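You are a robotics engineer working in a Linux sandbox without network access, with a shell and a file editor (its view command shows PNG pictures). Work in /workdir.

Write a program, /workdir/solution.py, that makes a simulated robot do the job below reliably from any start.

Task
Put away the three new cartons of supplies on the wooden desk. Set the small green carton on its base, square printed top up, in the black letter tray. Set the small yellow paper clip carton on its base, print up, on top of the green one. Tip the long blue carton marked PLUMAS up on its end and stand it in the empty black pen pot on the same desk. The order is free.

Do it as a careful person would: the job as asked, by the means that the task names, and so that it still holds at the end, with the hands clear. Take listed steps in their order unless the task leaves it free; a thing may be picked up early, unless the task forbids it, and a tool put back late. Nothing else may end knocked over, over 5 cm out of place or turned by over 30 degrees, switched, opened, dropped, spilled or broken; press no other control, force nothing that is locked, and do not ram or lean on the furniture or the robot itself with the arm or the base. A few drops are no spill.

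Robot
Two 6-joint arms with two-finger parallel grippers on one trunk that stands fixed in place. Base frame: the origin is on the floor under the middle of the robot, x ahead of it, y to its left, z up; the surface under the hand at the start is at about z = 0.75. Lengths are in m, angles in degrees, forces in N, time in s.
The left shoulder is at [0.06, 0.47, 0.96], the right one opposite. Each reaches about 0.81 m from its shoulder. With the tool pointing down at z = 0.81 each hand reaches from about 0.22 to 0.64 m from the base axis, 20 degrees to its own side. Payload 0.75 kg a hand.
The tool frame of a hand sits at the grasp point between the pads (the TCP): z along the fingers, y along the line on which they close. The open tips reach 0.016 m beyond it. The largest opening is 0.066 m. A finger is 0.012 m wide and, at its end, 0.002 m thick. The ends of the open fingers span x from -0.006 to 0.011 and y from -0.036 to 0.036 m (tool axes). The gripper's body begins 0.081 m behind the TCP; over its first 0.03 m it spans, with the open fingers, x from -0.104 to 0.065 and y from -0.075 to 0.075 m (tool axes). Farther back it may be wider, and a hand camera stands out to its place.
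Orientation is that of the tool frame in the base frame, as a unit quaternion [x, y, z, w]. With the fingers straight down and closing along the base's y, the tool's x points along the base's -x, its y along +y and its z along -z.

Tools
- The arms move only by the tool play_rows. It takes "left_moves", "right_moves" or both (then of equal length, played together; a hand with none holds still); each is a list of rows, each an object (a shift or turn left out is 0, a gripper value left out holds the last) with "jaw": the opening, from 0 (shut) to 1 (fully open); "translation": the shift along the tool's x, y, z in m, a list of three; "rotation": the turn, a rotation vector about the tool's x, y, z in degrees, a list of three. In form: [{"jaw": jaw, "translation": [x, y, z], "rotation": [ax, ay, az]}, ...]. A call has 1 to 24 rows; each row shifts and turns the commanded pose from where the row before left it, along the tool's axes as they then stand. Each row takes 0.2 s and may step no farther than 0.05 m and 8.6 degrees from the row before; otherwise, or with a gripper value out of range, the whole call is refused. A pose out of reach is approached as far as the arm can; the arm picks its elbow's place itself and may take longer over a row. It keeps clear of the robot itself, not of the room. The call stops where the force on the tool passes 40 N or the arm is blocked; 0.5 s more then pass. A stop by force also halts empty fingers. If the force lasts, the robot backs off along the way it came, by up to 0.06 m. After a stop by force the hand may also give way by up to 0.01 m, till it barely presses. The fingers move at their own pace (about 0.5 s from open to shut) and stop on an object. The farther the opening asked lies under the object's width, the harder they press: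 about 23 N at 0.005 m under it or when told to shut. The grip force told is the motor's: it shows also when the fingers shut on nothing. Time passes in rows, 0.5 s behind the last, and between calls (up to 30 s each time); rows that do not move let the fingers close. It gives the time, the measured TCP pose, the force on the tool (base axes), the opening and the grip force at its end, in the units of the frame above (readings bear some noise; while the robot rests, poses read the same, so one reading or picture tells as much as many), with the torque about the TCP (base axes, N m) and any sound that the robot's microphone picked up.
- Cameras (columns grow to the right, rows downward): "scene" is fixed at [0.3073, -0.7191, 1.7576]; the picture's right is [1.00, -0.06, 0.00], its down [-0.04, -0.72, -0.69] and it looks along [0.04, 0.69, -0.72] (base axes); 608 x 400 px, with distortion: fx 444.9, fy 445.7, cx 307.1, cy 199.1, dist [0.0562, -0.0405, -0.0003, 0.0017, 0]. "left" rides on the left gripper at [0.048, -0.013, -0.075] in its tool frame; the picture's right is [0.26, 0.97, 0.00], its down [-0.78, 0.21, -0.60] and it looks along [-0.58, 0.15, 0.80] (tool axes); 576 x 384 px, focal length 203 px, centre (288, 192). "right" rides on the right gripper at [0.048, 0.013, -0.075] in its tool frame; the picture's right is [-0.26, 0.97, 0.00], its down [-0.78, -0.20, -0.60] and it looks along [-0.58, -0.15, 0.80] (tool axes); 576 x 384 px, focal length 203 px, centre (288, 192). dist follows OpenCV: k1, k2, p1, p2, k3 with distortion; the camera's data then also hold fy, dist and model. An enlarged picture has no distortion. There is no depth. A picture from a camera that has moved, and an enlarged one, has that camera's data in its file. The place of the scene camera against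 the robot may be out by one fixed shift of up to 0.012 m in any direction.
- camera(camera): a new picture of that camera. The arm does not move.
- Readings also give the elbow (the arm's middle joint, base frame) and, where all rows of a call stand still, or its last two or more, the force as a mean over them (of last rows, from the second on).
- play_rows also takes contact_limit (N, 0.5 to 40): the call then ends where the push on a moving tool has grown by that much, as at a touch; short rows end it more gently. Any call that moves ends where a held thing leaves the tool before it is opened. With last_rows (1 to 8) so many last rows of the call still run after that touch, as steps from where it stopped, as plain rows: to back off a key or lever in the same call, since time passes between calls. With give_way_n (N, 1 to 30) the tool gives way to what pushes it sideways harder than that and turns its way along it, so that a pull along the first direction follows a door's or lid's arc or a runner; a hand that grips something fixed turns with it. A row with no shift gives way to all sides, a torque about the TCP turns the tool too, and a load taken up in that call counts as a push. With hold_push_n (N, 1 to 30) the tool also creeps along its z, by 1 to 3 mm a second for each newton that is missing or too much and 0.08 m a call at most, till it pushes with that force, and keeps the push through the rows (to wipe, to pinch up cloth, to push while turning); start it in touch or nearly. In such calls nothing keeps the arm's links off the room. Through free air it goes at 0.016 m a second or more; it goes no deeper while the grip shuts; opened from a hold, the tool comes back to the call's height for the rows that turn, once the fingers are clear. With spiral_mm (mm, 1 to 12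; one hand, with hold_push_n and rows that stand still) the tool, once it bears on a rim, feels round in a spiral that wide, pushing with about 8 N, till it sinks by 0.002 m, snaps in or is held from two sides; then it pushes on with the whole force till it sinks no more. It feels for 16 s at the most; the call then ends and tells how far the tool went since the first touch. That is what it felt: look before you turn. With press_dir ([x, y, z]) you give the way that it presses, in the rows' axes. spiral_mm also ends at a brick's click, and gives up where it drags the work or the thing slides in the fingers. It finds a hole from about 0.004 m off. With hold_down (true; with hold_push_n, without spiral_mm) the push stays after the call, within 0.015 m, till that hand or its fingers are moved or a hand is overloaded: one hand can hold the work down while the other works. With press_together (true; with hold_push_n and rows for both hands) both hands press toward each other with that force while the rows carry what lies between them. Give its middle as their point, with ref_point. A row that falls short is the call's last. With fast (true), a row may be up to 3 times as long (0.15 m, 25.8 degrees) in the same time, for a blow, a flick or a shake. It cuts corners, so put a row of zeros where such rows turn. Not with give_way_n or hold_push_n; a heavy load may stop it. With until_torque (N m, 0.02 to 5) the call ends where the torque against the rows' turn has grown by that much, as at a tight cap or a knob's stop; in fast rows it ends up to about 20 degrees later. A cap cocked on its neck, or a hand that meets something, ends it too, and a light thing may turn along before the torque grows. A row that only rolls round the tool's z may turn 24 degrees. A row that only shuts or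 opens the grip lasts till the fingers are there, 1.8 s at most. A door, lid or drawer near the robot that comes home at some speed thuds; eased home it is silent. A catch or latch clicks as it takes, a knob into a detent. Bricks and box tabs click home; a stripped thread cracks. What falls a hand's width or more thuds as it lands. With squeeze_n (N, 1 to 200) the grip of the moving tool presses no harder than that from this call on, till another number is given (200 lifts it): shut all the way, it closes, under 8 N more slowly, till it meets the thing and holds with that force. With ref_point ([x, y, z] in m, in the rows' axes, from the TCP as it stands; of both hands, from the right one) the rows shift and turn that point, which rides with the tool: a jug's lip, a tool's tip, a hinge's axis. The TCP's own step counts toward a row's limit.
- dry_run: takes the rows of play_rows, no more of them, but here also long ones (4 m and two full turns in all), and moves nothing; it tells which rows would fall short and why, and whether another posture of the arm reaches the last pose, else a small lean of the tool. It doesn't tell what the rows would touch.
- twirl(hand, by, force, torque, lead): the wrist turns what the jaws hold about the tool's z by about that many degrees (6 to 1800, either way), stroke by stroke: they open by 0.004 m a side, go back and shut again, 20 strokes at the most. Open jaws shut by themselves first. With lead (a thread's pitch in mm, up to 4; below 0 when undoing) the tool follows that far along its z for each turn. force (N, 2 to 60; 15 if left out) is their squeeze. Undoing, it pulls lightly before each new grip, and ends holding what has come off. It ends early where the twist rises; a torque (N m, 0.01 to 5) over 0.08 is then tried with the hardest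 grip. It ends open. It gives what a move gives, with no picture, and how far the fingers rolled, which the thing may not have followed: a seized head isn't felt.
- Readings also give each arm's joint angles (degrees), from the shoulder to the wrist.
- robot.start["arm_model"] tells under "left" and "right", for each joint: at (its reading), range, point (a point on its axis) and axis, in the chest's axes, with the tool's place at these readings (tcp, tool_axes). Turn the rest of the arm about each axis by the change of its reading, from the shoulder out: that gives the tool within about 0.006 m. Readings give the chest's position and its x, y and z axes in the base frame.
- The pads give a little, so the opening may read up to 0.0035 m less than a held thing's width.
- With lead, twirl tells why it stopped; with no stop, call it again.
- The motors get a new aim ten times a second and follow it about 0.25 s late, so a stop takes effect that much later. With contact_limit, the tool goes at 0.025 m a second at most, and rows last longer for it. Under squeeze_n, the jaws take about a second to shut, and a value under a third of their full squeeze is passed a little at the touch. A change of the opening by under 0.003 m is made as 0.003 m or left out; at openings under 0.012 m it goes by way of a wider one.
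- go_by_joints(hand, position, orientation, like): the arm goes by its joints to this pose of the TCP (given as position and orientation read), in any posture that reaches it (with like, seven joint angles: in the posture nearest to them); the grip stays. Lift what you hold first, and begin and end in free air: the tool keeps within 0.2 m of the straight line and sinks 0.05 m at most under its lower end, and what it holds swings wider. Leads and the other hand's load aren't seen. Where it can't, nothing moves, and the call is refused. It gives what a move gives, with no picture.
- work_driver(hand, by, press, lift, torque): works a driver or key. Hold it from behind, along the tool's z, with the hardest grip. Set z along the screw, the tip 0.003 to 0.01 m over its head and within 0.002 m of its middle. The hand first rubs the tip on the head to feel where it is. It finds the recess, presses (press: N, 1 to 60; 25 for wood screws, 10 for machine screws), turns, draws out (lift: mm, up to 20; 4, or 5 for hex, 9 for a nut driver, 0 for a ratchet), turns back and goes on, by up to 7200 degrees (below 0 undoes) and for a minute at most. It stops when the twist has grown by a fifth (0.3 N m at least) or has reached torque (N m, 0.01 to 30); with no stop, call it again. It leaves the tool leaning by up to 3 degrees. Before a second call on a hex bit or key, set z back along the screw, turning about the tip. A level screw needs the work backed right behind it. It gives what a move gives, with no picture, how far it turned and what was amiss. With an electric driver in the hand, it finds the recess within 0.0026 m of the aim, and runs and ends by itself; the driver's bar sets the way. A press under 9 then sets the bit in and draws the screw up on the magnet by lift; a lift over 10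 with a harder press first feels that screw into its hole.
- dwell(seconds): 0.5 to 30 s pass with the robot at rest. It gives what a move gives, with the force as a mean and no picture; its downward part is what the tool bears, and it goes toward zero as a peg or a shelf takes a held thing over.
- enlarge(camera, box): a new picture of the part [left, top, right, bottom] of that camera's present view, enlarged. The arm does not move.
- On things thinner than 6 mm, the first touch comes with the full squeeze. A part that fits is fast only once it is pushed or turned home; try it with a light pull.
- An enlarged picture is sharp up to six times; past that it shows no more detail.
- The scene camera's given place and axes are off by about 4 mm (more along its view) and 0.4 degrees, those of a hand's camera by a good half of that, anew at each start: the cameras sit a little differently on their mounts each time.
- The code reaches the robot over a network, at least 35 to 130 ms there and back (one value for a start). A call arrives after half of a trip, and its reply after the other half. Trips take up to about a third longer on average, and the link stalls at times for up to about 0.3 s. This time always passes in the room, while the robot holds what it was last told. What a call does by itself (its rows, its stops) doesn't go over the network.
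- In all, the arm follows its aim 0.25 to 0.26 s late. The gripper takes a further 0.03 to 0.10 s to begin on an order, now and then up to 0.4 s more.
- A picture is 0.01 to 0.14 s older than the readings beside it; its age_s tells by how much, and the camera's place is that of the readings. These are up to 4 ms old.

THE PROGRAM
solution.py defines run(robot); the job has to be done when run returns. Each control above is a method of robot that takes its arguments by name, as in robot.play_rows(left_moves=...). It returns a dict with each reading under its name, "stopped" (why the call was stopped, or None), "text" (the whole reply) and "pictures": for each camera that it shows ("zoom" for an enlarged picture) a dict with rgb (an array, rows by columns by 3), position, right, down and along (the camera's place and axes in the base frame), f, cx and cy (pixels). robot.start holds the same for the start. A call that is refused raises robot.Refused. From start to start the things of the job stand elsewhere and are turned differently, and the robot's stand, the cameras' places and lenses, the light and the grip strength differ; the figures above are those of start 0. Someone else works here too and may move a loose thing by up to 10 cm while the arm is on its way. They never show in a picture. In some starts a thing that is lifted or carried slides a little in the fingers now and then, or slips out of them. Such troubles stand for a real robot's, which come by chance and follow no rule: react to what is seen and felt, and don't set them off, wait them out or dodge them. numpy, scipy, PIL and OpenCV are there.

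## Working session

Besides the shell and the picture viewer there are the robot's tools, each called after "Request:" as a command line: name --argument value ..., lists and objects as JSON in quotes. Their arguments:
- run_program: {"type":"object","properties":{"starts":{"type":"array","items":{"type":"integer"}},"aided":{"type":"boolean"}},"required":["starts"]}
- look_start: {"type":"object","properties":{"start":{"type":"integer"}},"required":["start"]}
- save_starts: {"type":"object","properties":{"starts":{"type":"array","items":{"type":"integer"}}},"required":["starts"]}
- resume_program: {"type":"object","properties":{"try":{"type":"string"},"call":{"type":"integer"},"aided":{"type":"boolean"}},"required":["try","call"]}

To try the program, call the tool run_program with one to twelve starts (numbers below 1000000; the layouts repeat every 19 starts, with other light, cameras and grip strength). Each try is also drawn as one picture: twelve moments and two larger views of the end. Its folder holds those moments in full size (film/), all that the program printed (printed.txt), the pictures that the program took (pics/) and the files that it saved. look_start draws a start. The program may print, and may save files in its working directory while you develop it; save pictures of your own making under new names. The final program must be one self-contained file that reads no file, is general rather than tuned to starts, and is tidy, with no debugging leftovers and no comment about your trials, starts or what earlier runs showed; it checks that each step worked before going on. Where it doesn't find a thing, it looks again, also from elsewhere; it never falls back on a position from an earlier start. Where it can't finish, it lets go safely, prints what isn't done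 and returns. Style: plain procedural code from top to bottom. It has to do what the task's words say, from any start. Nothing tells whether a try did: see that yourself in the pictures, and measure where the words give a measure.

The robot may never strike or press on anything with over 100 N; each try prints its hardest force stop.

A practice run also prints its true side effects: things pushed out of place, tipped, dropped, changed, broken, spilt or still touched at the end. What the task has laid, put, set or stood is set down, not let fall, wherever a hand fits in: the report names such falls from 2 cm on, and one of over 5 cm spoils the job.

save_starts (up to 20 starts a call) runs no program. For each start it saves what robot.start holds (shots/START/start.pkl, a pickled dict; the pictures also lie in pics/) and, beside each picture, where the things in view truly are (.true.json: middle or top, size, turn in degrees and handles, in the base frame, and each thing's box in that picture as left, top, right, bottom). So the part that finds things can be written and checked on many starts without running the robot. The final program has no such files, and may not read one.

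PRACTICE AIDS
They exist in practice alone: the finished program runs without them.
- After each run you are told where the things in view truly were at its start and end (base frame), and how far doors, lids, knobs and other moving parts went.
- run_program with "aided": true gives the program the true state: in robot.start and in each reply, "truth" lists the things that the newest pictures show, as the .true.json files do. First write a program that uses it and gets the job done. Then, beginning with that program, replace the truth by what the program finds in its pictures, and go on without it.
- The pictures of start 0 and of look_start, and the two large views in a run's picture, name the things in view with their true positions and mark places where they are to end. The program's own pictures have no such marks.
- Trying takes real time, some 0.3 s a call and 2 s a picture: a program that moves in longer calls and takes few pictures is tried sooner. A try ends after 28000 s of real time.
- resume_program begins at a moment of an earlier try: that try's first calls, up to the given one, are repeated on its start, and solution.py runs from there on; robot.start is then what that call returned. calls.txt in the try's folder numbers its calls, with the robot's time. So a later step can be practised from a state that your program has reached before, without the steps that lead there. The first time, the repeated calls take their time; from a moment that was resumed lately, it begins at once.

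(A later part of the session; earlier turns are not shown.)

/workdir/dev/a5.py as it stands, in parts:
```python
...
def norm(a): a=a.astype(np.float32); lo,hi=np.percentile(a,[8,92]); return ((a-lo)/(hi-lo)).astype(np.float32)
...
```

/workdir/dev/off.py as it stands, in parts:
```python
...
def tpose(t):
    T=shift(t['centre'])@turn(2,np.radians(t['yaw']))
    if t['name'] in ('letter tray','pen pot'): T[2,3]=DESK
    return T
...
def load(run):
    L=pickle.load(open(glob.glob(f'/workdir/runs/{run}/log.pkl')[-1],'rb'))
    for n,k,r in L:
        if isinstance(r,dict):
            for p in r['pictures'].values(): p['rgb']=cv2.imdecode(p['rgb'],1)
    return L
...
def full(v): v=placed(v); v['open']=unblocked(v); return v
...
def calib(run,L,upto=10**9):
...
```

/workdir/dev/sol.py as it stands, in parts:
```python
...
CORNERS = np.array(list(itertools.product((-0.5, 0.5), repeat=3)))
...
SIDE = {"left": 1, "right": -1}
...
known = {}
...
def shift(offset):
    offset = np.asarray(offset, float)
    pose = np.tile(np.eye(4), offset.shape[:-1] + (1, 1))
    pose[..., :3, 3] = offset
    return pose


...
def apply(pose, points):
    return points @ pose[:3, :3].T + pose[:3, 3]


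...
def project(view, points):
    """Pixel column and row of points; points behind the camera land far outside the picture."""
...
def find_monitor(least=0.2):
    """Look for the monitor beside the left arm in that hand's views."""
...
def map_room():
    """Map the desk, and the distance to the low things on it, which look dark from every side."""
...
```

```bash
cd /workdir/dev && cat p5_move.py p6_plan.py
```

```text
# ---------------------------------------------------------------- moving

def note(hand, reply):
    """Keep a move's readings; a move that was stopped is trouble."""
    known["reading"] = reply
    if reply["stopped"]:
        known["aim"][hand] = read_joints(hand, reply)
        known["aim_unsure"].add(hand)
        raise Trouble(f"the {hand} arm was stopped: {reply['stopped']}")


def holds(hand):
    """Whether the hand should hold a carton, and its fingers stand as far apart as that is wide."""
    if hand not in known["held"]:
        return False
    name, in_tool = known["held"][hand]
    return -0.007 < known["reading"][hand + "_width"] - SIZE[name][np.argmax(abs(in_tool[1, :3]))] < 0.004


def load_of(hand):
    """Points on the carton in this hand, in the tool's frame."""
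    if hand not in known["held"]:
        return np.zeros((0, 3))
    name, in_tool = known["held"][hand]
    return apply(in_tool, OUTLINE * SIZE[name])


def nearest_postures(hand, poses):
    """The postures along a run of tool poses, going on from the arm's present one."""
    path = [posture(hand)]
    for both in postures_for(hand, np.array(poses)):
        both = path[-1] + (both - path[-1] + np.pi) % (2 * np.pi) - np.pi
        path.append(both[np.argmin(abs(both - path[-1]).sum(1))])
    if np.isnan(path).any():
        raise Trouble(f"the {hand} arm does not reach that far")
    return np.array(path[1:])


def aim_for(hand, joints, rising):
    """What to ask of the soft joints so that they come to rest at a posture, by the way that each is moving."""
    up, down = np.array([0.22, -0.15, 0.25, 0.28, 0.28, 0.28]), np.array([-0.22, 0.42, -0.83, -0.28, -0.28, -0.28])
    down[1] -= 1.59 * np.sin(joints[1] + ELBOW_BEND) + 2.38 * np.sin(joints[1] + joints[2])
    lead = np.radians(np.where(rising, up, np.minimum(down, up - 0.4))) + known["lag"][hand][rising * 1, np.arange(6)]
    return joints - known["offsets"][hand] + lead


def steer(robot, hand, aims):
    """Play rows that take the aim of the arm's motors through some postures."""
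    rows = []
    for last, aim in zip([known["aim"][hand], *aims], aims):
        distance, angle = apart(*arm_frames(hand, np.array([last, aim]))[2])
        poses = arm_frames(hand, np.linspace(last, aim, int(max(distance / 0.047, angle / 0.14)) + 2))[2]
        rows += [{"translation": change[:3, 3].tolist(),
                  "rotation": Rotation.from_matrix(change[:3, :3]).as_rotvec(degrees=True).tolist()}
                 for change in np.linalg.inv(poses[:-1]) @ poses[1:]]
    for first in range(0, len(rows), 24):
        note(hand, robot.play_rows(**{hand + "_moves": rows[first:first + 24]}))
    known["aim"][hand] = aims[-1]


def follow(robot, hand, path, learn=True):
    """Take the arm through some postures, and learn by how much each joint misses the last."""
    rising, moved = np.diff(path, axis=0) > 0, np.ptp(path, axis=0) > 0.0007
    steer(robot, hand, [np.where(moved, aim_for(hand, joints, way), known["aim"][hand])
                        for joints, way in zip(path, np.vstack([rising[:1], rising]))])
    if learn:
        miss = np.clip(path[-1] - nearest_postures(hand, [tool_pose(hand)])[0], -0.008, 0.008)
        known["lag"][hand][rising[-1] * 1, np.arange(6)] += 0.7 * miss * moved
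        known["lag"][hand] = np.clip(known["lag"][hand], -0.015, 0.015)


def ease_off(robot, hand):
    """Stop pressing down, without rising, so that the hand stays where it is when it opens."""
    here, above = nearest_postures(hand, [tool_pose(hand), lifted(tool_pose(hand), 0.005)])
    steer(robot, hand, [0.75 * aim_for(hand, here, above > here) + 0.25 * aim_for(hand, here, above < here)])


def eased(count):
    """Shares of a way from 0 to 1 that start and end slowly."""
    shares = np.linspace(0, 1, count + 1)
    return shares - np.sin(2 * np.pi * shares) / 12 - np.sin(4 * np.pi * shares) / 60


def glide(robot, hand, target, step=0.015, learn=True):
    """Move the tool along a straight line, by a step each row."""
    start = tool_pose(hand)
    rotation, offset = rotation_between(start, target), target[:3, 3] - start[:3, 3]
    count = int(max(np.linalg.norm(offset) / step, np.linalg.norm(rotation) / 0.06)) + 1
    poses = [nudged(start, share * rotation, share * offset) for share in eased(count)]
    follow(robot, hand, nearest_postures(hand, poses), learn)


def jump(robot, hand, joints):
    """Let the robot find its own way to a posture. After that its aim is known for sure."""
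    aim = aim_for(hand, joints, joints > posture(hand))
    pose = arm_frames(hand, aim)[2]
    note(hand, robot.go_by_joints(hand=hand, position=pose[:3, 3].tolist(),
                                  orientation=Rotation.from_matrix(pose[:3, :3]).as_quat().tolist(),
                                  like=np.degrees(np.insert(aim, 2, 0)).tolist()))
    known["aim"][hand] = aim
    known["aim_unsure"].discard(hand)


def swing(robot, hand, start, end):
    """Turn all joints evenly from one posture to another."""
    poses = arm_frames(hand, np.linspace(start, end, 9))[2]
    rows = 8 * np.max([np.divide(apart(*pair), [0.032, 0.1]) for pair in zip(poses, poses[1:])])
    rows = max(rows, abs(end - start).max() / 0.1)
    stops = np.linspace(start, end, int(rows / 19) + 2)
    for first, last in zip(stops, stops[1:]):
        follow(robot, hand, first + eased(int(rows / (len(stops) - 1)) + 3)[:, None] * (last - first))
        if abs(posture(hand) - last).max() > 0.15:
            jump(robot, hand, last)


def back_off(robot, hand, first, last):
    """After a stop on the way between two postures, remember where the hand was heading and go back."""
    here, ahead = arm_balls(hand, posture(hand) + np.outer([0, 0.02], last - first))[0][:, :len(HAND_BALLS)]
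    way = (ahead - here).mean(0) / np.linalg.norm((ahead - here).mean(0))
    foremost = np.argmax(here @ way + HAND_BALLS[:, 3])
    known["bumps"].append(here[foremost] + way * (HAND_BALLS[foremost, 3] + 0.02))
    swing(robot, hand, posture(hand), first)


def travel(robot, hand, end):
    """Go to a posture by the joints, with a detour where the direct way comes close to something."""
    start, random = posture(hand), np.random.default_rng(0)
    detours = random.normal(size=(300, 6)) * np.linspace(0, 1, 300)[:, None] * np.radians([20, 25, 25, 20, 30, 40])
    vias, shares = (start + end) / 2 + detours, np.linspace(0, 1, 16)[:, None, None]
    paths = np.concatenate([start + shares * (vias - start), vias + shares[1:] * (end - vias)])
    costs = crowding(hand, paths.reshape(-1, 6), load=load_of(hand)).reshape(len(paths), -1) + strain(paths)
    lengths = np.linalg.norm(np.diff(paths, axis=0), axis=2)
    costs = ((costs[1:] + costs[:-1]) * lengths).sum(0) + costs.max(0)
    best = np.argmin(costs + 6 * np.linalg.norm(detours, axis=1) + detours.any(1))
    stops = [start, vias[best], end] if best else [start, end]
    for first, last in zip(stops, stops[1:]):
        try:
            swing(robot, hand, first, last)
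        except Trouble:
            if hand not in known["held"] or holds(hand):
                back_off(robot, hand, first, last)
            raise
    if hand in known["aim_unsure"]:
        jump(robot, hand, end)


def travel_to_best(robot, hand, passes, costs=0, handled=None):
    """Go to the first pose of whichever run of tool poses costs least."""
    own, postures = best_postures(hand, np.array(passes), handled, np.zeros((0, 3)) if handled else load_of(hand))
    best = np.argmin(own + costs)
    if own[best] > TOO_COSTLY:
        raise Trouble(f"the {hand} arm has no room to go there")
    travel(robot, hand, postures[best])


def lookout_pose(hand, heading, tilt):
    heading = np.radians(heading * SIDE[hand])
    return shift(SHOULDER[hand] + turn(2, heading)[:3, :3] @ [0.22, 0, 0.2]) @ pointing_down(heading, np.radians(tilt))


def set_jaw(robot, hand, jaw, squeeze):
    note(hand, robot.play_rows(**{hand + "_moves": [{"jaw": jaw}, {}]}, squeeze_n=squeeze))


def lower_till_touch(robot, hand, target, depth, patience=2):
    """Go down past a pose in small steps till so many of them gain little. False if that is not within a depth."""
    heights = []
    for below in np.arange(-0.004, depth + 0.003 * patience, 0.003):
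        glide(robot, hand, lifted(target, -below), step=0.005, learn=False)
        heights.append(tool_pose(hand)[2, 3] - target[2, 3])
        if len(heights) > patience and heights[-1 - patience] - heights[-1] < 0.001 * patience:
            return True
        if heights[-1] + below > 0.012:
            return True
    return False


# ---------------------------------------------------------------- planning

def levelled(name):
    """A carton's pose, set level about its upper face if it is as nearly so as that face can tell."""
    pose = known["poses"][name]
    normal, _, _, kind = upper_face(pose)
    top = shift(normal * SIZE[name] / 2)
    flat = frame(resting(name, pose)[:3, :3], (pose @ top)[:3, 3]) @ np.linalg.inv(top)
    return flat if apart(pose, flat)[1] < (0.07 if kind == TOP else 0.15) else pose


def grasps_for(name):
    """Poses of the tool in the carton's frame from which it can be taken as it lies, and a cost for each."""
    pose, grasps, costs = known["poses"][name], [], []
    axis = np.argmax(abs(pose[2, :3]))
    down = -np.sign(pose[2, axis]) * np.eye(3)[axis]
    for across in np.vstack([np.eye(3), -np.eye(3)]):
        if across[axis] or abs(across) @ SIZE[name] > OPENING - 0.005:
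            continue
        for along, tilt, lean in itertools.product((-0.042, 0, 0.042) if name == "blue" else (0,),
                                                   np.radians(range(-56, 57, 8)),
                                                   np.radians((0,) if name == "green" else (0, -10, 10))):
            deeper = np.clip(SIZE[name][axis] / 2 - 0.0105 - 0.003 * abs(tilt), 0, 0.007) - 0.02 * abs(lean)
            grasp = (frame(np.column_stack([np.cross(across, down), across, down]), [along, 0, 0] + deeper * down)
                     @ turn(0, lean) @ turn(1, tilt) @ shift(-PAD))
            eye = (grasp @ known["mount"]["right"])[:3, 3] + down * SIZE[name] / 2 - [along, 0, 0]
            grasps.append(grasp)
            tries = sum(short_of(np.dot(apart(grasp, tried), [10, 1]), 0.8) for tried in known["tried"][name])
            costs.append(12 * short_of(-eye @ down / np.linalg.norm(eye), 0.6) + 57 * abs(lean) + 8 * max(tries - 1, 0))
    return np.array(grasps), np.array(costs)


def goals_for(name):
    """Poses in which a carton is put away, and a cost for each."""
    place, angles = known["poses"][DESTINATION[name]], np.radians(np.arange(0, 360, 15))
    if name == "green":
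        spots = np.mgrid[-0.05:0.06:0.025, -0.08:0.09:0.04, 0:1].reshape(3, -1).T
        goals = lifted(place, FLOOR - DESK + SIZE[name][2] / 2) @ shift(spots)[:, None] @ turn(2, angles)
        return goals.reshape(-1, 4, 4), np.repeat(((spots / [0.03, 0.05, 1]) ** 2).sum(1), len(angles))
    if name == "yellow":
        goals = lifted(levelled("green"), (SIZE["green"][2] + SIZE[name][2]) / 2) @ turn(2, angles)
        return goals, 3 * abs(np.sin(2 * angles))
    on_end = turn(2, angles)[:, None] @ turn(1, np.radians([90, -90]))
    return (lifted(place, FLOOR - DESK + SIZE[name][0] / 2) @ on_end).reshape(-1, 4, 4), np.zeros(2 * len(angles))


def spare_goals(name, pose):
    """Poses on bare desk from which a carton is easily taken again, and a cost for each."""
    cells, others = desk_cells(CELL, DESK)[::3, ::3], set(known["poses"]) - {name}
    room = np.min([known["bare"][::3, ::3]] + [distance_to(other, cells) for other in others], 0)
    place = known["poses"].get(DESTINATION[name], pose)[:3, 3]
    shoulder = min(SHOULDER.values(), key=lambda shoulder: np.linalg.norm(shoulder - place))
    costs = (200 * short_of(room, SIZE[name][0] / 2 + 0.03) + 10 * short_of(room, 0.15)
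             + 5 * np.linalg.norm(cells - pose[:3, 3], axis=2)
             + 25 * abs(np.linalg.norm((cells - shoulder)[..., :2], axis=2) - 0.42)).ravel()
    chosen, yaws = np.argsort(costs)[:6], turn(2, np.radians(np.arange(0, 360, 30)))
    # A carton that cannot be turned print up in one go gets there by way of standing on its end.
    stances = [(np.eye(4), 0), (frame(resting(name, pose)[:3, :3]), 60)]
    if name != "blue":
        stances += [(turn(1, np.pi / 2), 20), (turn(1, -np.pi / 2), 20)]
    goals = [shift(cells.reshape(-1, 3)[chosen])[:, None] @ yaws @ resting(name, stance, 0) for stance, _ in stances]
    return np.reshape(goals, (-1, 4, 4)), np.repeat([costs[chosen] + extra for _, extra in stances], len(yaws))


def way_down(name, goals, grasp):
    """For each pose of a carton, the tool's poses at carrying height over it and down at it."""
    heights = np.maximum(CARRY_HEIGHT - goals[:, 2, 3] + abs(goals[:, 2, :3]) @ SIZE[name] / 2, 0.04)
    return np.stack([shift(np.outer(heights, [0, 0, 1])) @ goals @ grasp, goals @ grasp], 1)


def plan_way_out(hand):
    """The tool's pose that best draws the carton in the hand out from under the robot's plate."""
    tool, offsets = lifted(tool_pose(hand), 0.003), np.arange(0.005, 0.15, 0.015)[:, None, None] * CIRCLE[::3]
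    ways = np.array([[nudged(tool, [0, 0, share * angle], share * offset) for share in (0.25, 0.5, 0.75, 1)]
                     for angle in np.radians(range(-80, 81, 20)) for offset in offsets.reshape(-1, 3)])
    swept = load_of(hand) @ ways[..., :3, :3].swapaxes(2, 3) + ways[..., None, :3, 3]
    gaps = np.min([from_clutter(swept)] + [distance_to(name, swept) for name in known["poses"]], 0)
    costs = (best_postures(hand, ways)[0] + 100 * np.linalg.norm(swept[:, -1] - swept[:, 0], axis=2).mean(1)
             + 150 * short_of(outside_plate(swept[:, -1]).min(1), 0.025) + 30 * short_of(gaps.min(2), 0.025).mean(1))
    return ways[np.argmin(costs), -1]


def lifted_off(hand, name, pose):
    """A carton's pose at carrying height and, unless it is on its end, a little nearer to the shoulder."""
    nearer = (SHOULDER[hand] - pose[:3, 3]) * [0.035, 0.035, 0] * (abs(pose[2, 0]) < 0.9)
    return shift(nearer) @ way_down(name, pose[None], np.eye(4))[0, 0]


def ways_in(hand, name, grasps):
    """For each grasp, the tool's poses in front of a carton, at it and lifted with it."""
    pose = levelled(name)
    return np.stack([pose @ grasps @ shift([0, 0, -0.085]), pose @ grasps, lifted_off(hand, name, pose) @ grasps], -3)


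def plan_move(name, goals, goal_costs):
    """The cheapest hand and grasp to bring a carton to one of some poses, after their cost."""
    grasps, grasp_costs = grasps_for(name)
    best = (np.inf, None, None)
    for hand in SIDE:
        pick_costs, postures = best_postures(hand, ways_in(hand, name, grasps), name)
        for i in np.argsort(pick_costs + grasp_costs):
            if pick_costs[i] + grasp_costs[i] > min(best[0], TOO_COSTLY):
                break
            costs, ends = best_postures(hand, way_down(name, goals, grasps[i]), name)
            cost = pick_costs[i] + grasp_costs[i] + np.nanmin(
                np.r_[costs + goal_costs + 0.4 * abs(ends - postures[i]).sum(1), np.inf])
            if cost < best[0]:
                best = (cost, hand, grasps[i])
    return best


def plan_pick_up(name):
    """The hand and grasp for a carton, and whether they take it all the way or only to a better place on the desk."""
    cost, hand, grasp = plan_move(name, *goals_for(name))
    if cost > TOO_COSTLY / 2 and (cost > TOO_COSTLY or name not in known["shifted"]):
        spare_cost, spare_hand, spare_grasp = plan_move(name, *spare_goals(name, known["poses"][name]))
        if spare_cost < min(cost - 30, 1.5 * TOO_COSTLY):
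            return spare_hand, spare_grasp, False
    if cost > 1.5 * TOO_COSTLY:
        raise Trouble(f"neither hand can move the {name} carton safely")
    return hand, grasp, True


def plan_set_down(hand, name, choices):
    """The tool's pose that puts the carton in the hand into the best of some poses."""
    passes = way_down(name, choices[0], np.linalg.inv(known["held"][hand][1]))
    costs, postures = best_postures(hand, passes, name)
    best = np.argmin(costs + choices[1] + 0.8 * np.nan_to_num(abs(postures - posture(hand))).sum(1))
    if costs[best] > TOO_COSTLY:
        raise Trouble(f"the {name} carton cannot be set down there as it is held")
    return passes[best, 1]
```

```bash
cd /workdir/dev && cat p8_job.py; cat wrap.py
```

```text
# ---------------------------------------------------------------- handling a carton

def lift_clear(robot, hand):
    """Lift the carton in the hand to carrying height, and farther if it has slid down."""
    points = apply(tool_pose(hand), load_of(hand))
    if outside_plate(points).min() < 0.018 and points[:, 2].min() < PLATE_MIDDLE[2]:
        glide(robot, hand, plan_way_out(hand), step=0.008)
    for _ in range(2):
        name, in_tool = known["held"][hand]
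        glide(robot, hand, lifted_off(hand, name, tool_pose(hand) @ in_tool) @ np.linalg.inv(in_tool))
        if sight_load(robot, hand) < 0.015:
            return


def release(robot, hand):
    """Open the fingers and draw them back and up."""
    if hand in known["held"]:
        ease_off(robot, hand)
        name, in_tool = known["held"].pop(hand)
        known["poses"][name] = tool_pose(hand) @ in_tool
    set_jaw(robot, hand, 1, min(SQUEEZE.values()))
    if tool_pose(hand)[2, 3] < CARRY_HEIGHT + 0.05:
        glide(robot, hand, lifted(tool_pose(hand) @ shift([0, 0, -0.06]), 0.045), step=0.012)


def let_go(robot, hand):
    """Lower what is held, right where it is, till it bears, and let go."""
    lower_till_touch(robot, hand, tool_pose(hand), tool_pose(hand)[2, 3] - DESK, patience=3)
    release(robot, hand)


def close_in(robot, hand, name, grasp):
    """Bring the open fingers down beside a carton, looking at each step. False if it has been moved meanwhile."""
    upright = abs((levelled(name) @ grasp)[2, 2])
    entry = (abs(levelled(name)[2, :3]) @ SIZE[name] / 2 + 0.008) / upright
    clearance = (OPENING - abs(grasp[:3, 1]) @ SIZE[name]) / 2
    back = entry + 0.016
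    for count in range(10):
        glide(robot, hand, levelled(name) @ grasp @ shift([0, 0, -back]), step=0.01)
        if sight_carton(robot, hand, name) > 0.015:
            glide(robot, hand, tool_pose(hand) @ shift([0, 0, back - 0.085]))
            return False
        miss = np.linalg.inv(levelled(name) @ grasp) @ tool_pose(hand)
        if abs(miss[1, 3]) > clearance - 0.0015 and back > 0:
            back = back - 0.004 if back > entry + 0.005 else entry + 0.016
        elif back > 0:
            back = entry - 0.006 if back > entry else 0
        elif np.linalg.norm(miss[:3, 3]) < (0.006 if count < 4 else 0.012):
            return True
    raise Trouble(f"the fingers do not get round the {name} carton")


def pick_up(robot, name):
    """Take a carton and lift it. Gives the hand, and whether the grasp suits the carton's destination."""
    for _ in range(8):
        hand, grasp, direct = plan_pick_up(name)
        if len(known["sightings"][hand]) < 3:
            study(robot, hand, name)
            continue
        if DESTINATION[name] in known["unchecked"]:
            check_holder(robot, hand, DESTINATION[name])
            continue
        travel_to_best(robot, hand, [ways_in(hand, name, grasp)], handled=name)
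        if sight_carton(robot, hand, name, calibrate=True) > 0.03:
            continue
        known["tried"][name].append(grasp)
        if close_in(robot, hand, name, grasp):
            known["held"][hand] = name, np.linalg.inv(tool_pose(hand)) @ known["poses"].pop(name)
            known["placed_by"].pop(name, None)
            set_jaw(robot, hand, 0, SQUEEZE[name])
            sight_load(robot, hand)
            lift_clear(robot, hand)
            if box_distance(PAD, known["held"][hand][1], SIZE[name]) < -0.004:
                return hand, direct
            # It hangs by its edge, so it is put back and taken anew.
            lowest = apply(tool_pose(hand), load_of(hand))[:, 2].min()
            glide(robot, hand, lifted(tool_pose(hand), DESK + 0.012 - lowest), step=0.01)
            let_go(robot, hand)
    raise Trouble(f"the {name} carton cannot be got into a safe grip")


def carry_over(robot, hand, name, choices):
    """Carry the carton to above the best of some poses. Gives that pose."""
    for _ in range(3):
        in_tool = known["held"][hand][1]
        goal = plan_set_down(hand, name, choices) @ in_tool
        travel_to_best(robot, hand, way_down(name, goal[None], np.linalg.inv(in_tool)), handled=name)
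        if sight_load(robot, hand) < 0.008:
            return goal
    raise Trouble(f"the {name} carton keeps sliding in the fingers")


def carry_to_destination(robot, hand, name):
    """Carry the carton to above its destination as that now stands. Gives the pose in which to set it down."""
    for _ in range(5):
        if name != "green" and sight_destination(robot, hand, name) > 0.04:
            continue
        goal = carry_over(robot, hand, name, goals_for(name))
        if name != "green" or sight_tray(robot, hand) < 0.025:
            return goal
    raise Trouble(f"the place for the {name} carton does not stay where it is seen")


def line_up(robot, hand, pose):
    """Bring the carton in the hand to a pose, till its lower corners stand right over their places."""
    name = known["held"][hand][0]
    corners = CORNERS[CORNERS @ pose[2, :3] < 0] * SIZE[name]
    for _ in range(4):
        glide(robot, hand, pose @ np.linalg.inv(known["held"][hand][1]), step=0.006)
        sight_load(robot, hand)
        misses = apply(tool_pose(hand) @ known["held"][hand][1] - pose, corners)
        if np.linalg.norm(misses[:, :2], axis=1).max() < 0.0035:
            return


def set_down(robot, hand, name, goal):
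    """Lower the carton into a pose till it bears, and let go. If it bears too early or not at all, lift it again."""
    into_pot = name == "blue" and abs(goal[2, 0]) > 0.9
    if into_pot:
        line_up(robot, hand, lifted(goal, POT_HEIGHT + 0.008))
    for height in (POT_HEIGHT - 0.024, 0.02) if into_pot else (0.02,):
        target = lifted(goal, height) @ np.linalg.inv(known["held"][hand][1])
        glide(robot, hand, target, step=0.006 if height > 0.05 else 0.01)
        if tool_pose(hand)[2, 3] > target[2, 3] + 0.011:
            break
        if not into_pot or height > 0.05:
            sight_load(robot, hand)
    else:
        if lower_till_touch(robot, hand, goal @ np.linalg.inv(known["held"][hand][1]), 0.016):
            release(robot, hand)
            return
    lift_clear(robot, hand)


def set_aside(robot, hand):
    """Set the carton in the hand down on bare desk."""
    name, in_tool = known["held"][hand]
    set_down(robot, hand, name, carry_over(robot, hand, name, spare_goals(name, tool_pose(hand) @ in_tool)))


def set_aside_by_feel(robot, hand):
    """Set the carton in the hand down on bare desk without seeing it."""
    name, in_tool = known["held"][hand]
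    target = plan_set_down(hand, name, spare_goals(name, tool_pose(hand) @ in_tool))
    travel_to_best(robot, hand, way_down(name, (target @ in_tool)[None], np.linalg.inv(in_tool)), handled=name)
    glide(robot, hand, lifted(target, 0.05))
    let_go(robot, hand)


# ---------------------------------------------------------------- the job

def attempt(step, robot, *arguments):
    """Do a step. Whatever keeps it from working is printed, so that the caller can still free the hands."""
    try:
        step(robot, *arguments)
    except Exception as trouble:
        print(f"Trouble: {trouble}.")


def free_hands(robot):
    """Set down whatever is still held and bring both hands, open, up out of the way."""
    for hand in SIDE:
        for step in (lift_clear, set_aside, lift_clear, set_aside_by_feel, let_go):
            if holds(hand):
                attempt(step, robot, hand)
        known["held"].pop(hand, None)
        if tool_pose(hand)[2, 3] < CARRY_HEIGHT - 0.03 or known["reading"][hand + "_width"] < OPENING - 0.003:
            attempt(release, robot, hand)
        rest = lookout_pose(hand, *LOOKOUTS[0])
        if apart(tool_pose(hand), rest)[0] > 0.04:
            attempt(travel_to_best, robot, hand, [[rest]])


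def is_put_away(name):
    """Whether a carton has been set down and, as last seen, stands as the task asks."""
    if name not in known["placed_by"] or name not in known["poses"] or DESTINATION[name] not in known["poses"]:
        return False
    pose, place = known["poses"][name], known["poses"][DESTINATION[name]]
    aside, above = np.linalg.norm((pose - place)[:2, 3]), pose[2, 3] - FLOOR
    if name == "green":
        return pose[2, 2] > 0.99 and outside_tray(pose[:3, 3]) < -0.03 and abs(above - SIZE[name][2] / 2) < 0.012
    if name == "yellow":
        return pose[2, 2] > 0.99 and aside < 0.014 and abs(above - SIZE["green"][2] - SIZE[name][2] / 2) < 0.012
    return abs(pose[2, 0]) > 0.93 and aside < 0.03 and abs(above - SIZE[name][0] / 2) < 0.015


def move_carton(robot, name):
    """Take a carton to its place, or else to where it is easier to take."""
    hand, direct = pick_up(robot, name)
    if not direct:
        known["shifted"].add(name)
        set_aside(robot, hand)
        return
    for _ in range(3):
        set_down(robot, hand, name, carry_to_destination(robot, hand, name))
        if hand not in known["held"]:
            known["placed_by"][name] = hand
            sight_carton(robot, hand, name)
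            if name == "green":
                sight_tray(robot, hand)
            break
    if not is_put_away(name):
        raise Trouble(f"the {name} carton does not stand as it should")


def put_away(robot, name):
    """Have several goes at a carton."""
    for _ in range(5):
        look_around(robot, [name, DESTINATION[name]])
        if is_put_away(name) or (name == "yellow" and not is_put_away("green")):
            return
        attempt(move_carton, robot, name)
        free_hands(robot)


def inspect(robot, name):
    """Look once more at a carton that has been put away."""
    look_at_carton(robot, known["placed_by"][name], name)
    sight_carton(robot, known["placed_by"][name], name)


def begin(robot):
    """Start from what the robot tells of itself, knowing nothing of the room."""
    start, chest = robot.start, np.array(robot.start["chest axes"]).T
    known.update(
        reading=start,  # the latest readings
        lens=start["pictures"],  # each camera's data
        stand=frame(chest, start["chest position"] - chest @ [0, 0, SHOULDER["left"][2]]),  # the robot's own frame
        scene_shift=np.zeros(3),  # how far the scene camera is from its given place
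        mount={hand: np.linalg.inv(read_pose(hand, start)) @ eye_of(start["pictures"][hand]) for hand in SIDE},
        offsets={hand: np.zeros(6) for hand in SIDE},  # how far the joints stand from their readings
        sightings={hand: [] for hand in SIDE},  # the cartons seen, from which those offsets are found
        aim={hand: read_joints(hand, start) for hand in SIDE},  # the posture that the motors were last told
        aim_unsure=set(SIDE),  # the arms for which that is only a guess
        lag={hand: np.zeros((2, 6)) for hand in SIDE},  # how far each joint falls short, either way
        poses={},  # the things found that are not in a hand
        unchecked={"tray", "pot"},  # the holders that no calibrated arm has measured yet
        held={},  # for each hand its carton, and that carton's pose in the tool's frame
        placed_by={},  # for each carton that has been put away, the hand that did it
        shifted=set(),  # the cartons that have been set aside for a better grasp
        tried={name: [] for name in SIZE},  # the grasps tried so far
        desk=np.ones(GRID_SHAPE[:2]),  # how far each cell lies inside the desk's outline
        bare=np.zeros(GRID_SHAPE[:2]),  # how far each cell lies inside bare wood
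        room=np.ones(GRID_SHAPE),  # how far each cell is from the other things on the desk
        bumps=[])  # where an arm has met something unseen
    known["views"] = [view_from(camera, picture) for camera, picture in start["pictures"].items()]


def run(robot):
    begin(robot)
    attempt(survey, robot)
    for _ in range(3):
        for name in SIZE:
            attempt(put_away, robot, name)
            free_hands(robot)
        # The last carton has just been seen in its place, and the yellow one vouches for the green one under it.
        for name in list(known["placed_by"])[:-1]:
            if name != "green" and is_put_away(name):
                attempt(inspect, robot, name)
                free_hands(robot)
        if all(is_put_away(name) for name in SIZE):
            return
    for name in SIZE:
        if not is_put_away(name):
            print(f"Not done: the {name} carton is not put away.")



# ======================= development wrapper (not part of the final program)
import pickle as _pickle, time as _time, traceback as _tb
_NAME={'green':'eyelet box','yellow':'paper clip box','blue':'pen box','tray':'letter tray','pot':'pen pot','monitor':'print computer'}
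_LOG=[]; _TR={}; _OUT=[]
def _say(*a): _OUT.append(f"[{len(_LOG)-1} {known['reading']['t']:.0f}s] "+' '.join(str(x) for x in a))
def _r(a,k=1,d=1): return np.round(np.asarray(a,float)*k,d).tolist()
def _strip(r):
    r=dict(r); r['pictures']={k:dict(p,rgb=cv2.imencode('.png',p['rgb'],[cv2.IMWRITE_PNG_COMPRESSION,1])[1]) for k,p in (r.get('pictures') or {}).items()}; return r
class _Rec:
    def __init__(s,robot):
        s.r=robot; s.start=robot.start; s.Refused=robot.Refused; _LOG.append(('start',{},_strip(robot.start)))
        for t in robot.start.get('truth') or []: _TR[t['name']]=t
    def __getattr__(s,n):
        def f(**k):
            try: r=getattr(s.r,n)(**k)
            except s.Refused as e: _LOG.append((n,k,str(e))); _say('REFUSED',n,e); raise
            _LOG.append((n,k,_strip(r)))
            for t in r.get('truth') or []: _TR[t['name']]=t
            if r.get('stopped'): _say('STOP',n,r['stopped'])
            return r
        return f
def _err(n,pose):
    t=_TR.get(_NAME[n])
    if t is None or pose is None: return ''
    return f"err {_r(pose[:3,3]-t['centre'],1000,0)} yaw {(np.degrees(np.arctan2(pose[1,0],pose[0,0]))-t['yaw']+180)%360-180:.1f}"
def _hook(name,after):
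    f=globals()[name]
    def g(*a,**k):
        t0=_time.process_time()
        try: r=f(*a,**k)
        except Trouble as e: _say(name,'TROUBLE',e); raise
        try: m=after(r,*a,**k)
        except Exception as e: m='hook '+repr(e)
        dt=_time.process_time()-t0
        if m is not None: _say(name,m,f'({dt:.1f}s)' if dt>1 else '')
        return r
    globals()[name]=g
def _tilt(T): return round(float(np.degrees(np.arccos(np.clip(abs(T[2,:3]).max(),-1,1)))),1)
_LK=[0]; _B=[0]
def _foot(h):
    n,T=known['held'][h]; T=tool_pose(h)@T
    if n!='blue' or abs(T[2,0])<.9 or 'pot' not in known['poses']: return ''
    c=apply(T,CORNERS[CORNERS@T[2,:3]<0]*SIZE[n])-known['poses']['pot'][:3,3]
    return f" FOOT r {np.linalg.norm(c[:,:2],axis=1).max()*1000:.1f} z {c[:,2].min()*1000:.0f}"
def _fc(r,v,n,p,s):
    if s[-1]==.001: _B[0]=max(_B[0],round(float(r[1]),2))
def _bf(r,*a): _LK[0]=_B[0]; _B[0]=0
def _rc(r,*a): _LK[0]=round(float(r.max()),2)
_hook('fit_carton',_fc); _hook('best_fit',_bf); _hook('rim_contrast',_rc)
_hook('spot',lambda r,robot,view,n:f"{view['camera']} {n} {'-' if r is None else _r(r[:3,3],1,3)} {_err(n,r)} lk {_LK[0]}")
_hook('search_outline',lambda r,v,c,*a:f"{c.__name__[:-9]} {r[1]:.2f} {_r(r[0][:2,3],1,2)} {_err(c.__name__[:-9],r[0])}")
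_hook('fit_outline',lambda r,v,n,near,reach:f"{r[1]:.2f} moved {apart(near,r[0])[0]*1000:.0f} {_err('tray',r[0])}" if reach>.05 or reach==0 else None)
_hook('sight_carton',lambda r,robot,h,n,calibrate=False:f"{h} {n} moved {r*1000:.1f} lk {_LK[0]} tilt {_tilt(known['poses'][n])} z {known['poses'][n][2,3]:.4f} {_err(n,known['poses'][n])}"+(f" off {_r(np.degrees(known['offsets'][h]))}" if calibrate else ''))
_hook('sight_load',lambda r,robot,h:f"slid {r*1000:.1f} lk {_LK[0]} w {known['reading'][h+'_width']*1000:.1f} F {known['reading'][h+'_grip_force']} pad {_r(apply(np.linalg.inv(known['held'][h][1]),PAD),1000)} tilt {_tilt(tool_pose(h)@known['held'][h][1])} {_err(known['held'][h][0],tool_pose(h)@known['held'][h][1])}"+_foot(h))
_hook('sight_destination',lambda r,robot,h,n:f"moved {r*1000:.1f} {_err(DESTINATION[n],known['poses'][DESTINATION[n]])}")
_hook('sight_pot',lambda r,robot,h,reach,*a:f"moved {r*1000:.1f} lk {_LK[0]} {_err('pot',known['poses']['pot'])}")
_hook('glide',lambda r,robot,h,T,**k:f"miss(tool) {_r((np.linalg.inv(T)@tool_pose(h))[:3,3],1000)} dz {(tool_pose(h)-T)[2,3]*1000:.1f} ang {np.degrees(apart(T,tool_pose(h))[1]):.1f} F {_r(known['reading'][h+'_contact_force'],1,0)}")
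_hook('travel',lambda r,robot,h,q:f"{h} {_r(np.degrees(q),1,0)} miss {_r(np.degrees(posture(h)-q))} at {_r(tool_pose(h)[:3,3],1,2)}")
_hook('plan_move',lambda r,n,*a:f"{n} cost {r[0]:.1f} {r[1]} "+('' if r[2] is None else f"z {_r(r[2][:3,2],1,2)} x {_r(r[2][:3,0],1,2)}"))
_hook('lower_till_touch',lambda r,robot,h,T,d,**k:f"{r} at {(tool_pose(h)-T)[2,3]*1000:.1f}")
_PP=[None]
def _mv(r,robot,h,*a):
    p=np.array(_LOG[-1][2][h+'_position']); q=next(np.array(x[2][h+'_position']) for x in _LOG[-2::-1] if not isinstance(x[2],str) and h+'_position' in x[2]); return f"d {_r(p-q,1000)}"
_hook('ease_off',_mv); _hook('set_jaw',lambda r,robot,h,j,s:_mv(r,robot,h) if j else None)
_hook('map_room',lambda r:'')
_hook('put_away',lambda r,robot,n:f'{n} {r}')
_run=run
def run(robot,save=True):
    try: _run(_Rec(robot))
    except Exception: print(_tb.format_exc()[-700:]); _OUT.append(_tb.format_exc())
    if save:
        _pickle.dump(_LOG,open('log.pkl','wb')); open('trace.txt','w').write('\n'.join(_OUT)+'\n')
```

```bash
cd /workdir/dev && cat > t23.py <<'EOF'
from off import *
import sys
so=S.search_outline; sc=[0]
def f(*a):
    r=so(*a); sc[0]=round(float(r[1]),2); return r
S.search_outline=f
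LK=[(85,10),(100,10),(115,10),(130,10),(120,32),(100,32),(70,30,60),(45,35,75),(70,-15),(-5,22)]
e=lambda p,t:'-' if p is None else f"{np.linalg.norm((p[:2,3]-t['centre'][:2])*1000):.0f}/{(np.degrees(np.arctan2(p[1,0],p[0,0]))-t['yaw'])%180-90:.0f}"
for d in sorted(glob.glob(f'../runs/{sys.argv[1]}/trace.txt')):
    run=d.split('/')[2]; L=load(run); V=calib(run,L); known['sightings']={h:[] for h in SIDE}
    for h in SIDE: known['offsets'][h]=np.zeros(6)
    W=[full(v) for i,n,v in V if n=='camera']; T=V[-1][2]['truth']; o=run[9:]
    base=list(known['views'])+W[:6]
    for extra in [[]]+[[i] for i in range(10)]:
        known['views']=base+[W[6+i] for i in extra]; known['poses'].pop('monitor',None); map_room(); find_monitor()
        o+=f" |{[LK[i] for i in extra]} {e(known['poses'].get('monitor'),T['print computer'])} {sc[0]}"
    print(o,flush=True)
EOF
nproc; for s in 141 145 150 160 183 188 202; do python3 t23.py 020_start$s > /tmp/o$s.txt 2>&1 & done; wait; cat /tmp/o{141,145,150,160,183,188,202}.txt
```

```text
2
141 |[] - 0.16 |[(85, 10)] 273/-84 0.23 |[(100, 10)] 26/2 0.81 |[(115, 10)] 111/-2 1.18 |[(130, 10)] 88/-2 0.96 |[(120, 32)] 93/-2 1.22 |[(100, 32)] 27/1 0.62 |[(70, 30, 60)] 262/86 0.45 |[(45, 35, 75)] 283/88 0.56 |[(70, -15)] 258/81 0.26 |[(-5, 22)] - 0.16
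145 |[] - 0.03 |[(85, 10)] - 0.19 |[(100, 10)] 106/45 0.31 |[(115, 10)] 27/-2 0.61 |[(130, 10)] 30/-1 0.76 |[(120, 32)] 31/0 0.81 |[(100, 32)] 81/10 0.38 |[(70, 30, 60)] 98/6 0.52 |[(45, 35, 75)] - 0.19 |[(70, -15)] 375/42 0.31 |[(-5, 22)] - -0.02
150 |[] 612/76 0.24 |[(85, 10)] - 0.18 |[(100, 10)] 65/-3 0.36 |[(115, 10)] 50/0 0.98 |[(130, 10)] 44/-2 1.03 |[(120, 32)] 32/-2 1.08 |[(100, 32)] 65/0 0.34 |[(70, 30, 60)] 65/2 0.45 |[(45, 35, 75)] 69/8 0.33 |[(70, -15)] 617/76 0.21 |[(-5, 22)] - 0.14
160 |[] - 0.12 |[(85, 10)] - 0.11 |[(100, 10)] 13/2 0.84 |[(115, 10)] 66/-2 1.12 |[(130, 10)] 16/1 0.9 |[(120, 32)] 25/1 1.12 |[(100, 32)] 23/-0 0.74 |[(70, 30, 60)] 258/84 0.39 |[(45, 35, 75)] 49/11 0.69 |[(70, -15)] 258/81 0.25 |[(-5, 22)] - 0.12
183 |[] - 0.2 |[(85, 10)] - 0.19 |[(100, 10)] 136/36 0.25 |[(115, 10)] 42/2 0.61 |[(130, 10)] 29/-2 0.96 |[(120, 32)] 36/0 0.82 |[(100, 32)] 82/9 0.36 |[(70, 30, 60)] 36/4 0.59 |[(45, 35, 75)] 142/46 0.27 |[(70, -15)] 378/44 0.36 |[(-5, 22)] - 0.0
188 |[] 634/-43 0.33 |[(85, 10)] 634/-43 0.4 |[(100, 10)] 71/-8 0.38 |[(115, 10)] 18/2 0.85 |[(130, 10)] 119/-7 0.77 |[(120, 32)] 43/-2 0.62 |[(100, 32)] 102/-2 0.57 |[(70, 30, 60)] 277/84 0.53 |[(45, 35, 75)] 294/18 0.34 |[(70, -15)] 634/-43 0.45 |[(-5, 22)] 598/-34 0.4
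202 |[] 621/83 0.27 |[(85, 10)] - 0.16 |[(100, 10)] 113/44 0.28 |[(115, 10)] 35/-2 0.64 |[(130, 10)] 26/-1 0.78 |[(120, 32)] 35/-1 0.81 |[(100, 32)] 95/9 0.37 |[(70, 30, 60)] 38/4 0.58 |[(45, 35, 75)] 150/49 0.29 |[(70, -15)] - 0.15 |[(-5, 22)] - -0.04
```

```bash
cd /workdir/dev && sed -i 's/for extra in .*:$/for extra in eval(sys.argv[2]):/' t23.py && for s in 141 145 150 160 183 188 202; do python3 t23.py 020_start$s "[[4,6],[4,3],[4,1],[3,1],[3,5],[2,3],[4,0],[3,0],[3,4,1]]" > /tmp/o$s.txt 2>&1 & done; wait; cat /tmp/o{141,145,150,160,183,188,202}.txt | sed 's/\[[^]]*\]//g'; python3 clear.py '020_*'; grep travel ../runs/020_start141/trace.txt
```

```text
141 | 79/-2 1.63 | 18/1 2.05 | 19/1 1.9 | 16/2 1.72 | 16/2 1.51 | 84/-2 2.11 | 17/-0 1.2 | 18/2 1.02 | 126/-0 2.71
145 | 50/0 1.31 | 36/-1 1.51 | 37/0 0.96 | 30/-1 0.92 | 26/-4 0.92 | 27/-2 1.32 | 31/0 0.98 | 40/-2 0.89 | 36/-1 1.66
150 | 80/-2 1.27 | 32/-2 2.01 | 46/0 1.37 | 44/-2 1.29 | 43/-2 1.3 | 52/-2 1.97 | 21/-2 1.14 | 43/-2 1.2 | 46/0 2.34
160 | 20/1 0.91 | 138/-2 2.17 | 79/-0 1.83 | 16/1 1.69 | 13/1 1.53 | 18/-0 2.03 | 20/-0 1.17 | 18/-0 0.98 | 79/-0 2.69
183 | 37/0 1.39 | 32/-2 1.74 | 36/0 0.98 | 29/-2 1.12 | 28/-2 1.19 | 40/0 1.48 | 36/0 0.97 | 31/-1 1.09 | 29/-1 1.89
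188 | 59/-2 0.86 | 55/-2 1.33 | 48/0 0.9 | 61/-2 1.02 | 101/-3 1.19 | 30/-2 1.4 | 45/-2 0.85 | 110/-2 0.85 | 44/-2 1.59
202 | 36/0 1.38 | 32/-1 1.55 | 36/0 0.97 | 33/-1 0.94 | 29/-2 0.99 | 16/-2 1.25 | 34/0 0.94 | 26/-1 0.91 | 32/-1 1.7
020_start141 
020_start145 
020_start150 
020_start160 
020_start183 
020_start188 
020_start202 
[3 6s] travel left [42.0, -32.0, 101.0, 1.0, 100.0, -3.0] miss [0.1, 0.1, 0.2, 0.2, -0.1, -0.3] at [0.21, 0.31, 1.16] 
[6 14s] travel right [49.0, -27.0, 96.0, -1.0, 102.0, 4.0] miss [0.0, 0.2, 0.1, 0.1, -0.2, -0.2] at [0.22, -0.31, 1.16] 
[10 18s] travel left [-44.0, -28.0, 99.0, 1.0, 99.0, -4.0] miss [0.2, 0.3, 0.1, -0.2, 0.0, -0.5] at [0.23, 0.61, 1.16] 
[11 23s] travel right [-36.0, -31.0, 98.0, -1.0, 103.0, 3.0] miss [0.3, -0.1, 0.2, 0.0, 0.2, 0.0] at [0.23, -0.61, 1.16] 
[15 27s] travel left [-86.0, -27.0, 99.0, 0.0, 99.0, -1.0] miss [-0.3, 0.3, -0.0, 0.3, -0.2, -0.4] at [0.08, 0.69, 1.16] 
[17 29s] travel left [-100.0, -27.0, 99.0, -0.0, 99.0, 0.0] miss [0.1, -0.1, -0.2, 0.0, -0.1, -0.1] at [0.02, 0.69, 1.16] 
[19 31s] travel left [-114.0, -27.0, 99.0, -0.0, 99.0, 1.0] miss [-0.1, -0.2, 0.3, -0.1, 0.0, -0.1] at [-0.03, 0.67, 1.16] 
[21 33s] travel left [-127.0, -27.0, 99.0, -1.0, 99.0, 2.0] miss [0.1, -0.2, 0.0, 0.0, 0.1, 0.1] at [-0.08, 0.64, 1.16] 
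[23 36s] travel left [-117.0, -41.0, 113.0, -2.0, 78.0, 3.0] miss [-0.8, 0.4, -0.2, 0.5, 0.3, -0.3] at [-0.05, 0.66, 1.16] 
[25 38s] travel left [-100.0, -41.0, 112.0, -0.0, 78.0, 0.0] miss [-0.3, -0.2, 0.2, 0.7, -0.1, -0.1] at [0.02, 0.69, 1.16] 
[27 42s] travel left [-47.0, -28.0, 104.0, -30.0, 99.0, 77.0] miss [0.1, 0.0, 0.1, 0.0, -0.0, -0.0] at [0.14, 0.68, 1.16] 
[29 45s] travel left [-19.0, -25.0, 103.0, -35.0, 106.0, 92.0] miss [-0.3, -0.2, 0.1, 0.2, -0.4, -0.1] at [0.22, 0.63, 1.16] 
[32 52s] travel left [-72.0, -12.0, 87.0, -0.0, 121.0, -2.0] miss [-0.0, -0.1, -0.0, -0.0, -0.2, 0.2] at [0.13, 0.68, 1.16] 
[34 56s] travel left [-2.0, -38.0, 107.0, 3.0, 89.0, -6.0] miss [-0.5, 0.3, -0.3, 0.4, 0.1, -0.6] at [0.28, 0.45, 1.16] 
```

```bash
cd /workdir/dev && python3 - <<'EOF'
import re
s=open('t23.py').read()
s=s.replace("""{np.linalg.norm((p[:2,3]-t['centre'][:2])*1000):.0f}""","""{tuple(int(x) for x in ((p[:3,3]-t['centre'])@tpose(t)[:3,:2]*1000).round())}""")
s=s.replace("o=run[9:]","o=run[9:]+str(tuple(np.round(T['print computer']['centre'][:2],2).tolist()))+str(round(T['print computer']['yaw']))")
open('t23.py','w').write(s)
EOF
for s in 141 145 150 160 183 188 202; do python3 t23.py 020_start$s "[[4],[3],[4,3],[4,1],[3,1],[4,0]]" > /tmp/o$s.txt 2>&1 & done; wait; cat /tmp/o{141,145,150,160,183,188,202}.txt | sed 's/\[[^]]*\]//g'
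cat > t24.py <<'EOF'
from off import *
ims=[]
for run in ('020_start141','020_start160','020_start188'):
    L=load(run); V=calib(run,L); T=V[-1][2]['truth']['print computer']
    W=[full(v) for i,n,v in V if n=='camera']
    for j in (1,3,4):
        v=W[6+j]; im=v['rgb'].copy()
        P=tpose(T)@shift([0,-.01,.046]); 
        pts=apply(P,np.vstack([np.linspace(a,b,30) for a in CORNERS for b in CORNERS if abs(a-b).sum()==1])*[.45,.03,.27]); pts=pts[(pts-v['eye'][:3,3])@v['eye'][:3,2]>.02]
        for u in project(v,pts): cv2.circle(im,np.round(u).astype(int).tolist(),1,(255,0,0),-1)
        ims.append(cv2.resize(im[...,::-1],(432,288),interpolation=cv2.INTER_AREA))
cv2.imwrite('../m.png',np.vstack([np.hstack(ims[i:i+3]) for i in range(0,9,3)]))
EOF
python3 t24.py
```

```text
141(-0.18, 0.98)-51 | (-92, -13)/-2 1.22 | (-86, -20)/-2 0.96 | (-10, -15)/1 2.05 | (-11, -15)/1 1.9 | (-6, -15)/2 1.72 | (-2, -17)/-0 1.2
145(-0.31, 0.88)-39 | (31, 0)/0 0.81 | (30, -1)/-1 0.76 | (36, -2)/-1 1.51 | (37, -1)/0 0.96 | (30, -1)/-1 0.92 | (31, 0)/0 0.98
150(-0.28, 0.92)-40 | (32, 4)/-2 1.08 | (44, 5)/-2 1.03 | (32, 4)/-2 2.01 | (45, 8)/0 1.37 | (43, 11)/-2 1.29 | (21, 3)/-2 1.14
160(-0.18, 0.98)-51 | (-21, -14)/1 1.12 | (-7, -15)/1 0.9 | (-138, -11)/-2 2.17 | (-78, -12)/-0 1.83 | (-7, -15)/1 1.69 | (-16, -13)/-0 1.17
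183(-0.31, 0.88)-39 | (36, -4)/0 0.82 | (29, 2)/-2 0.96 | (32, -1)/-2 1.74 | (36, -4)/0 0.98 | (29, 2)/-2 1.12 | (36, 1)/0 0.97
188(-0.28, 0.92)-40 | (43, 1)/-2 0.62 | (117, -21)/-7 0.77 | (55, 0)/-2 1.33 | (48, 5)/0 0.9 | (61, 7)/-2 1.02 | (45, -3)/-2 0.85
202(-0.31, 0.88)-39 | (35, -2)/-1 0.81 | (24, 8)/-1 0.78 | (32, -1)/-1 1.55 | (36, -2)/0 0.97 | (32, 4)/-1 0.94 | (34, 1)/0 0.94
```

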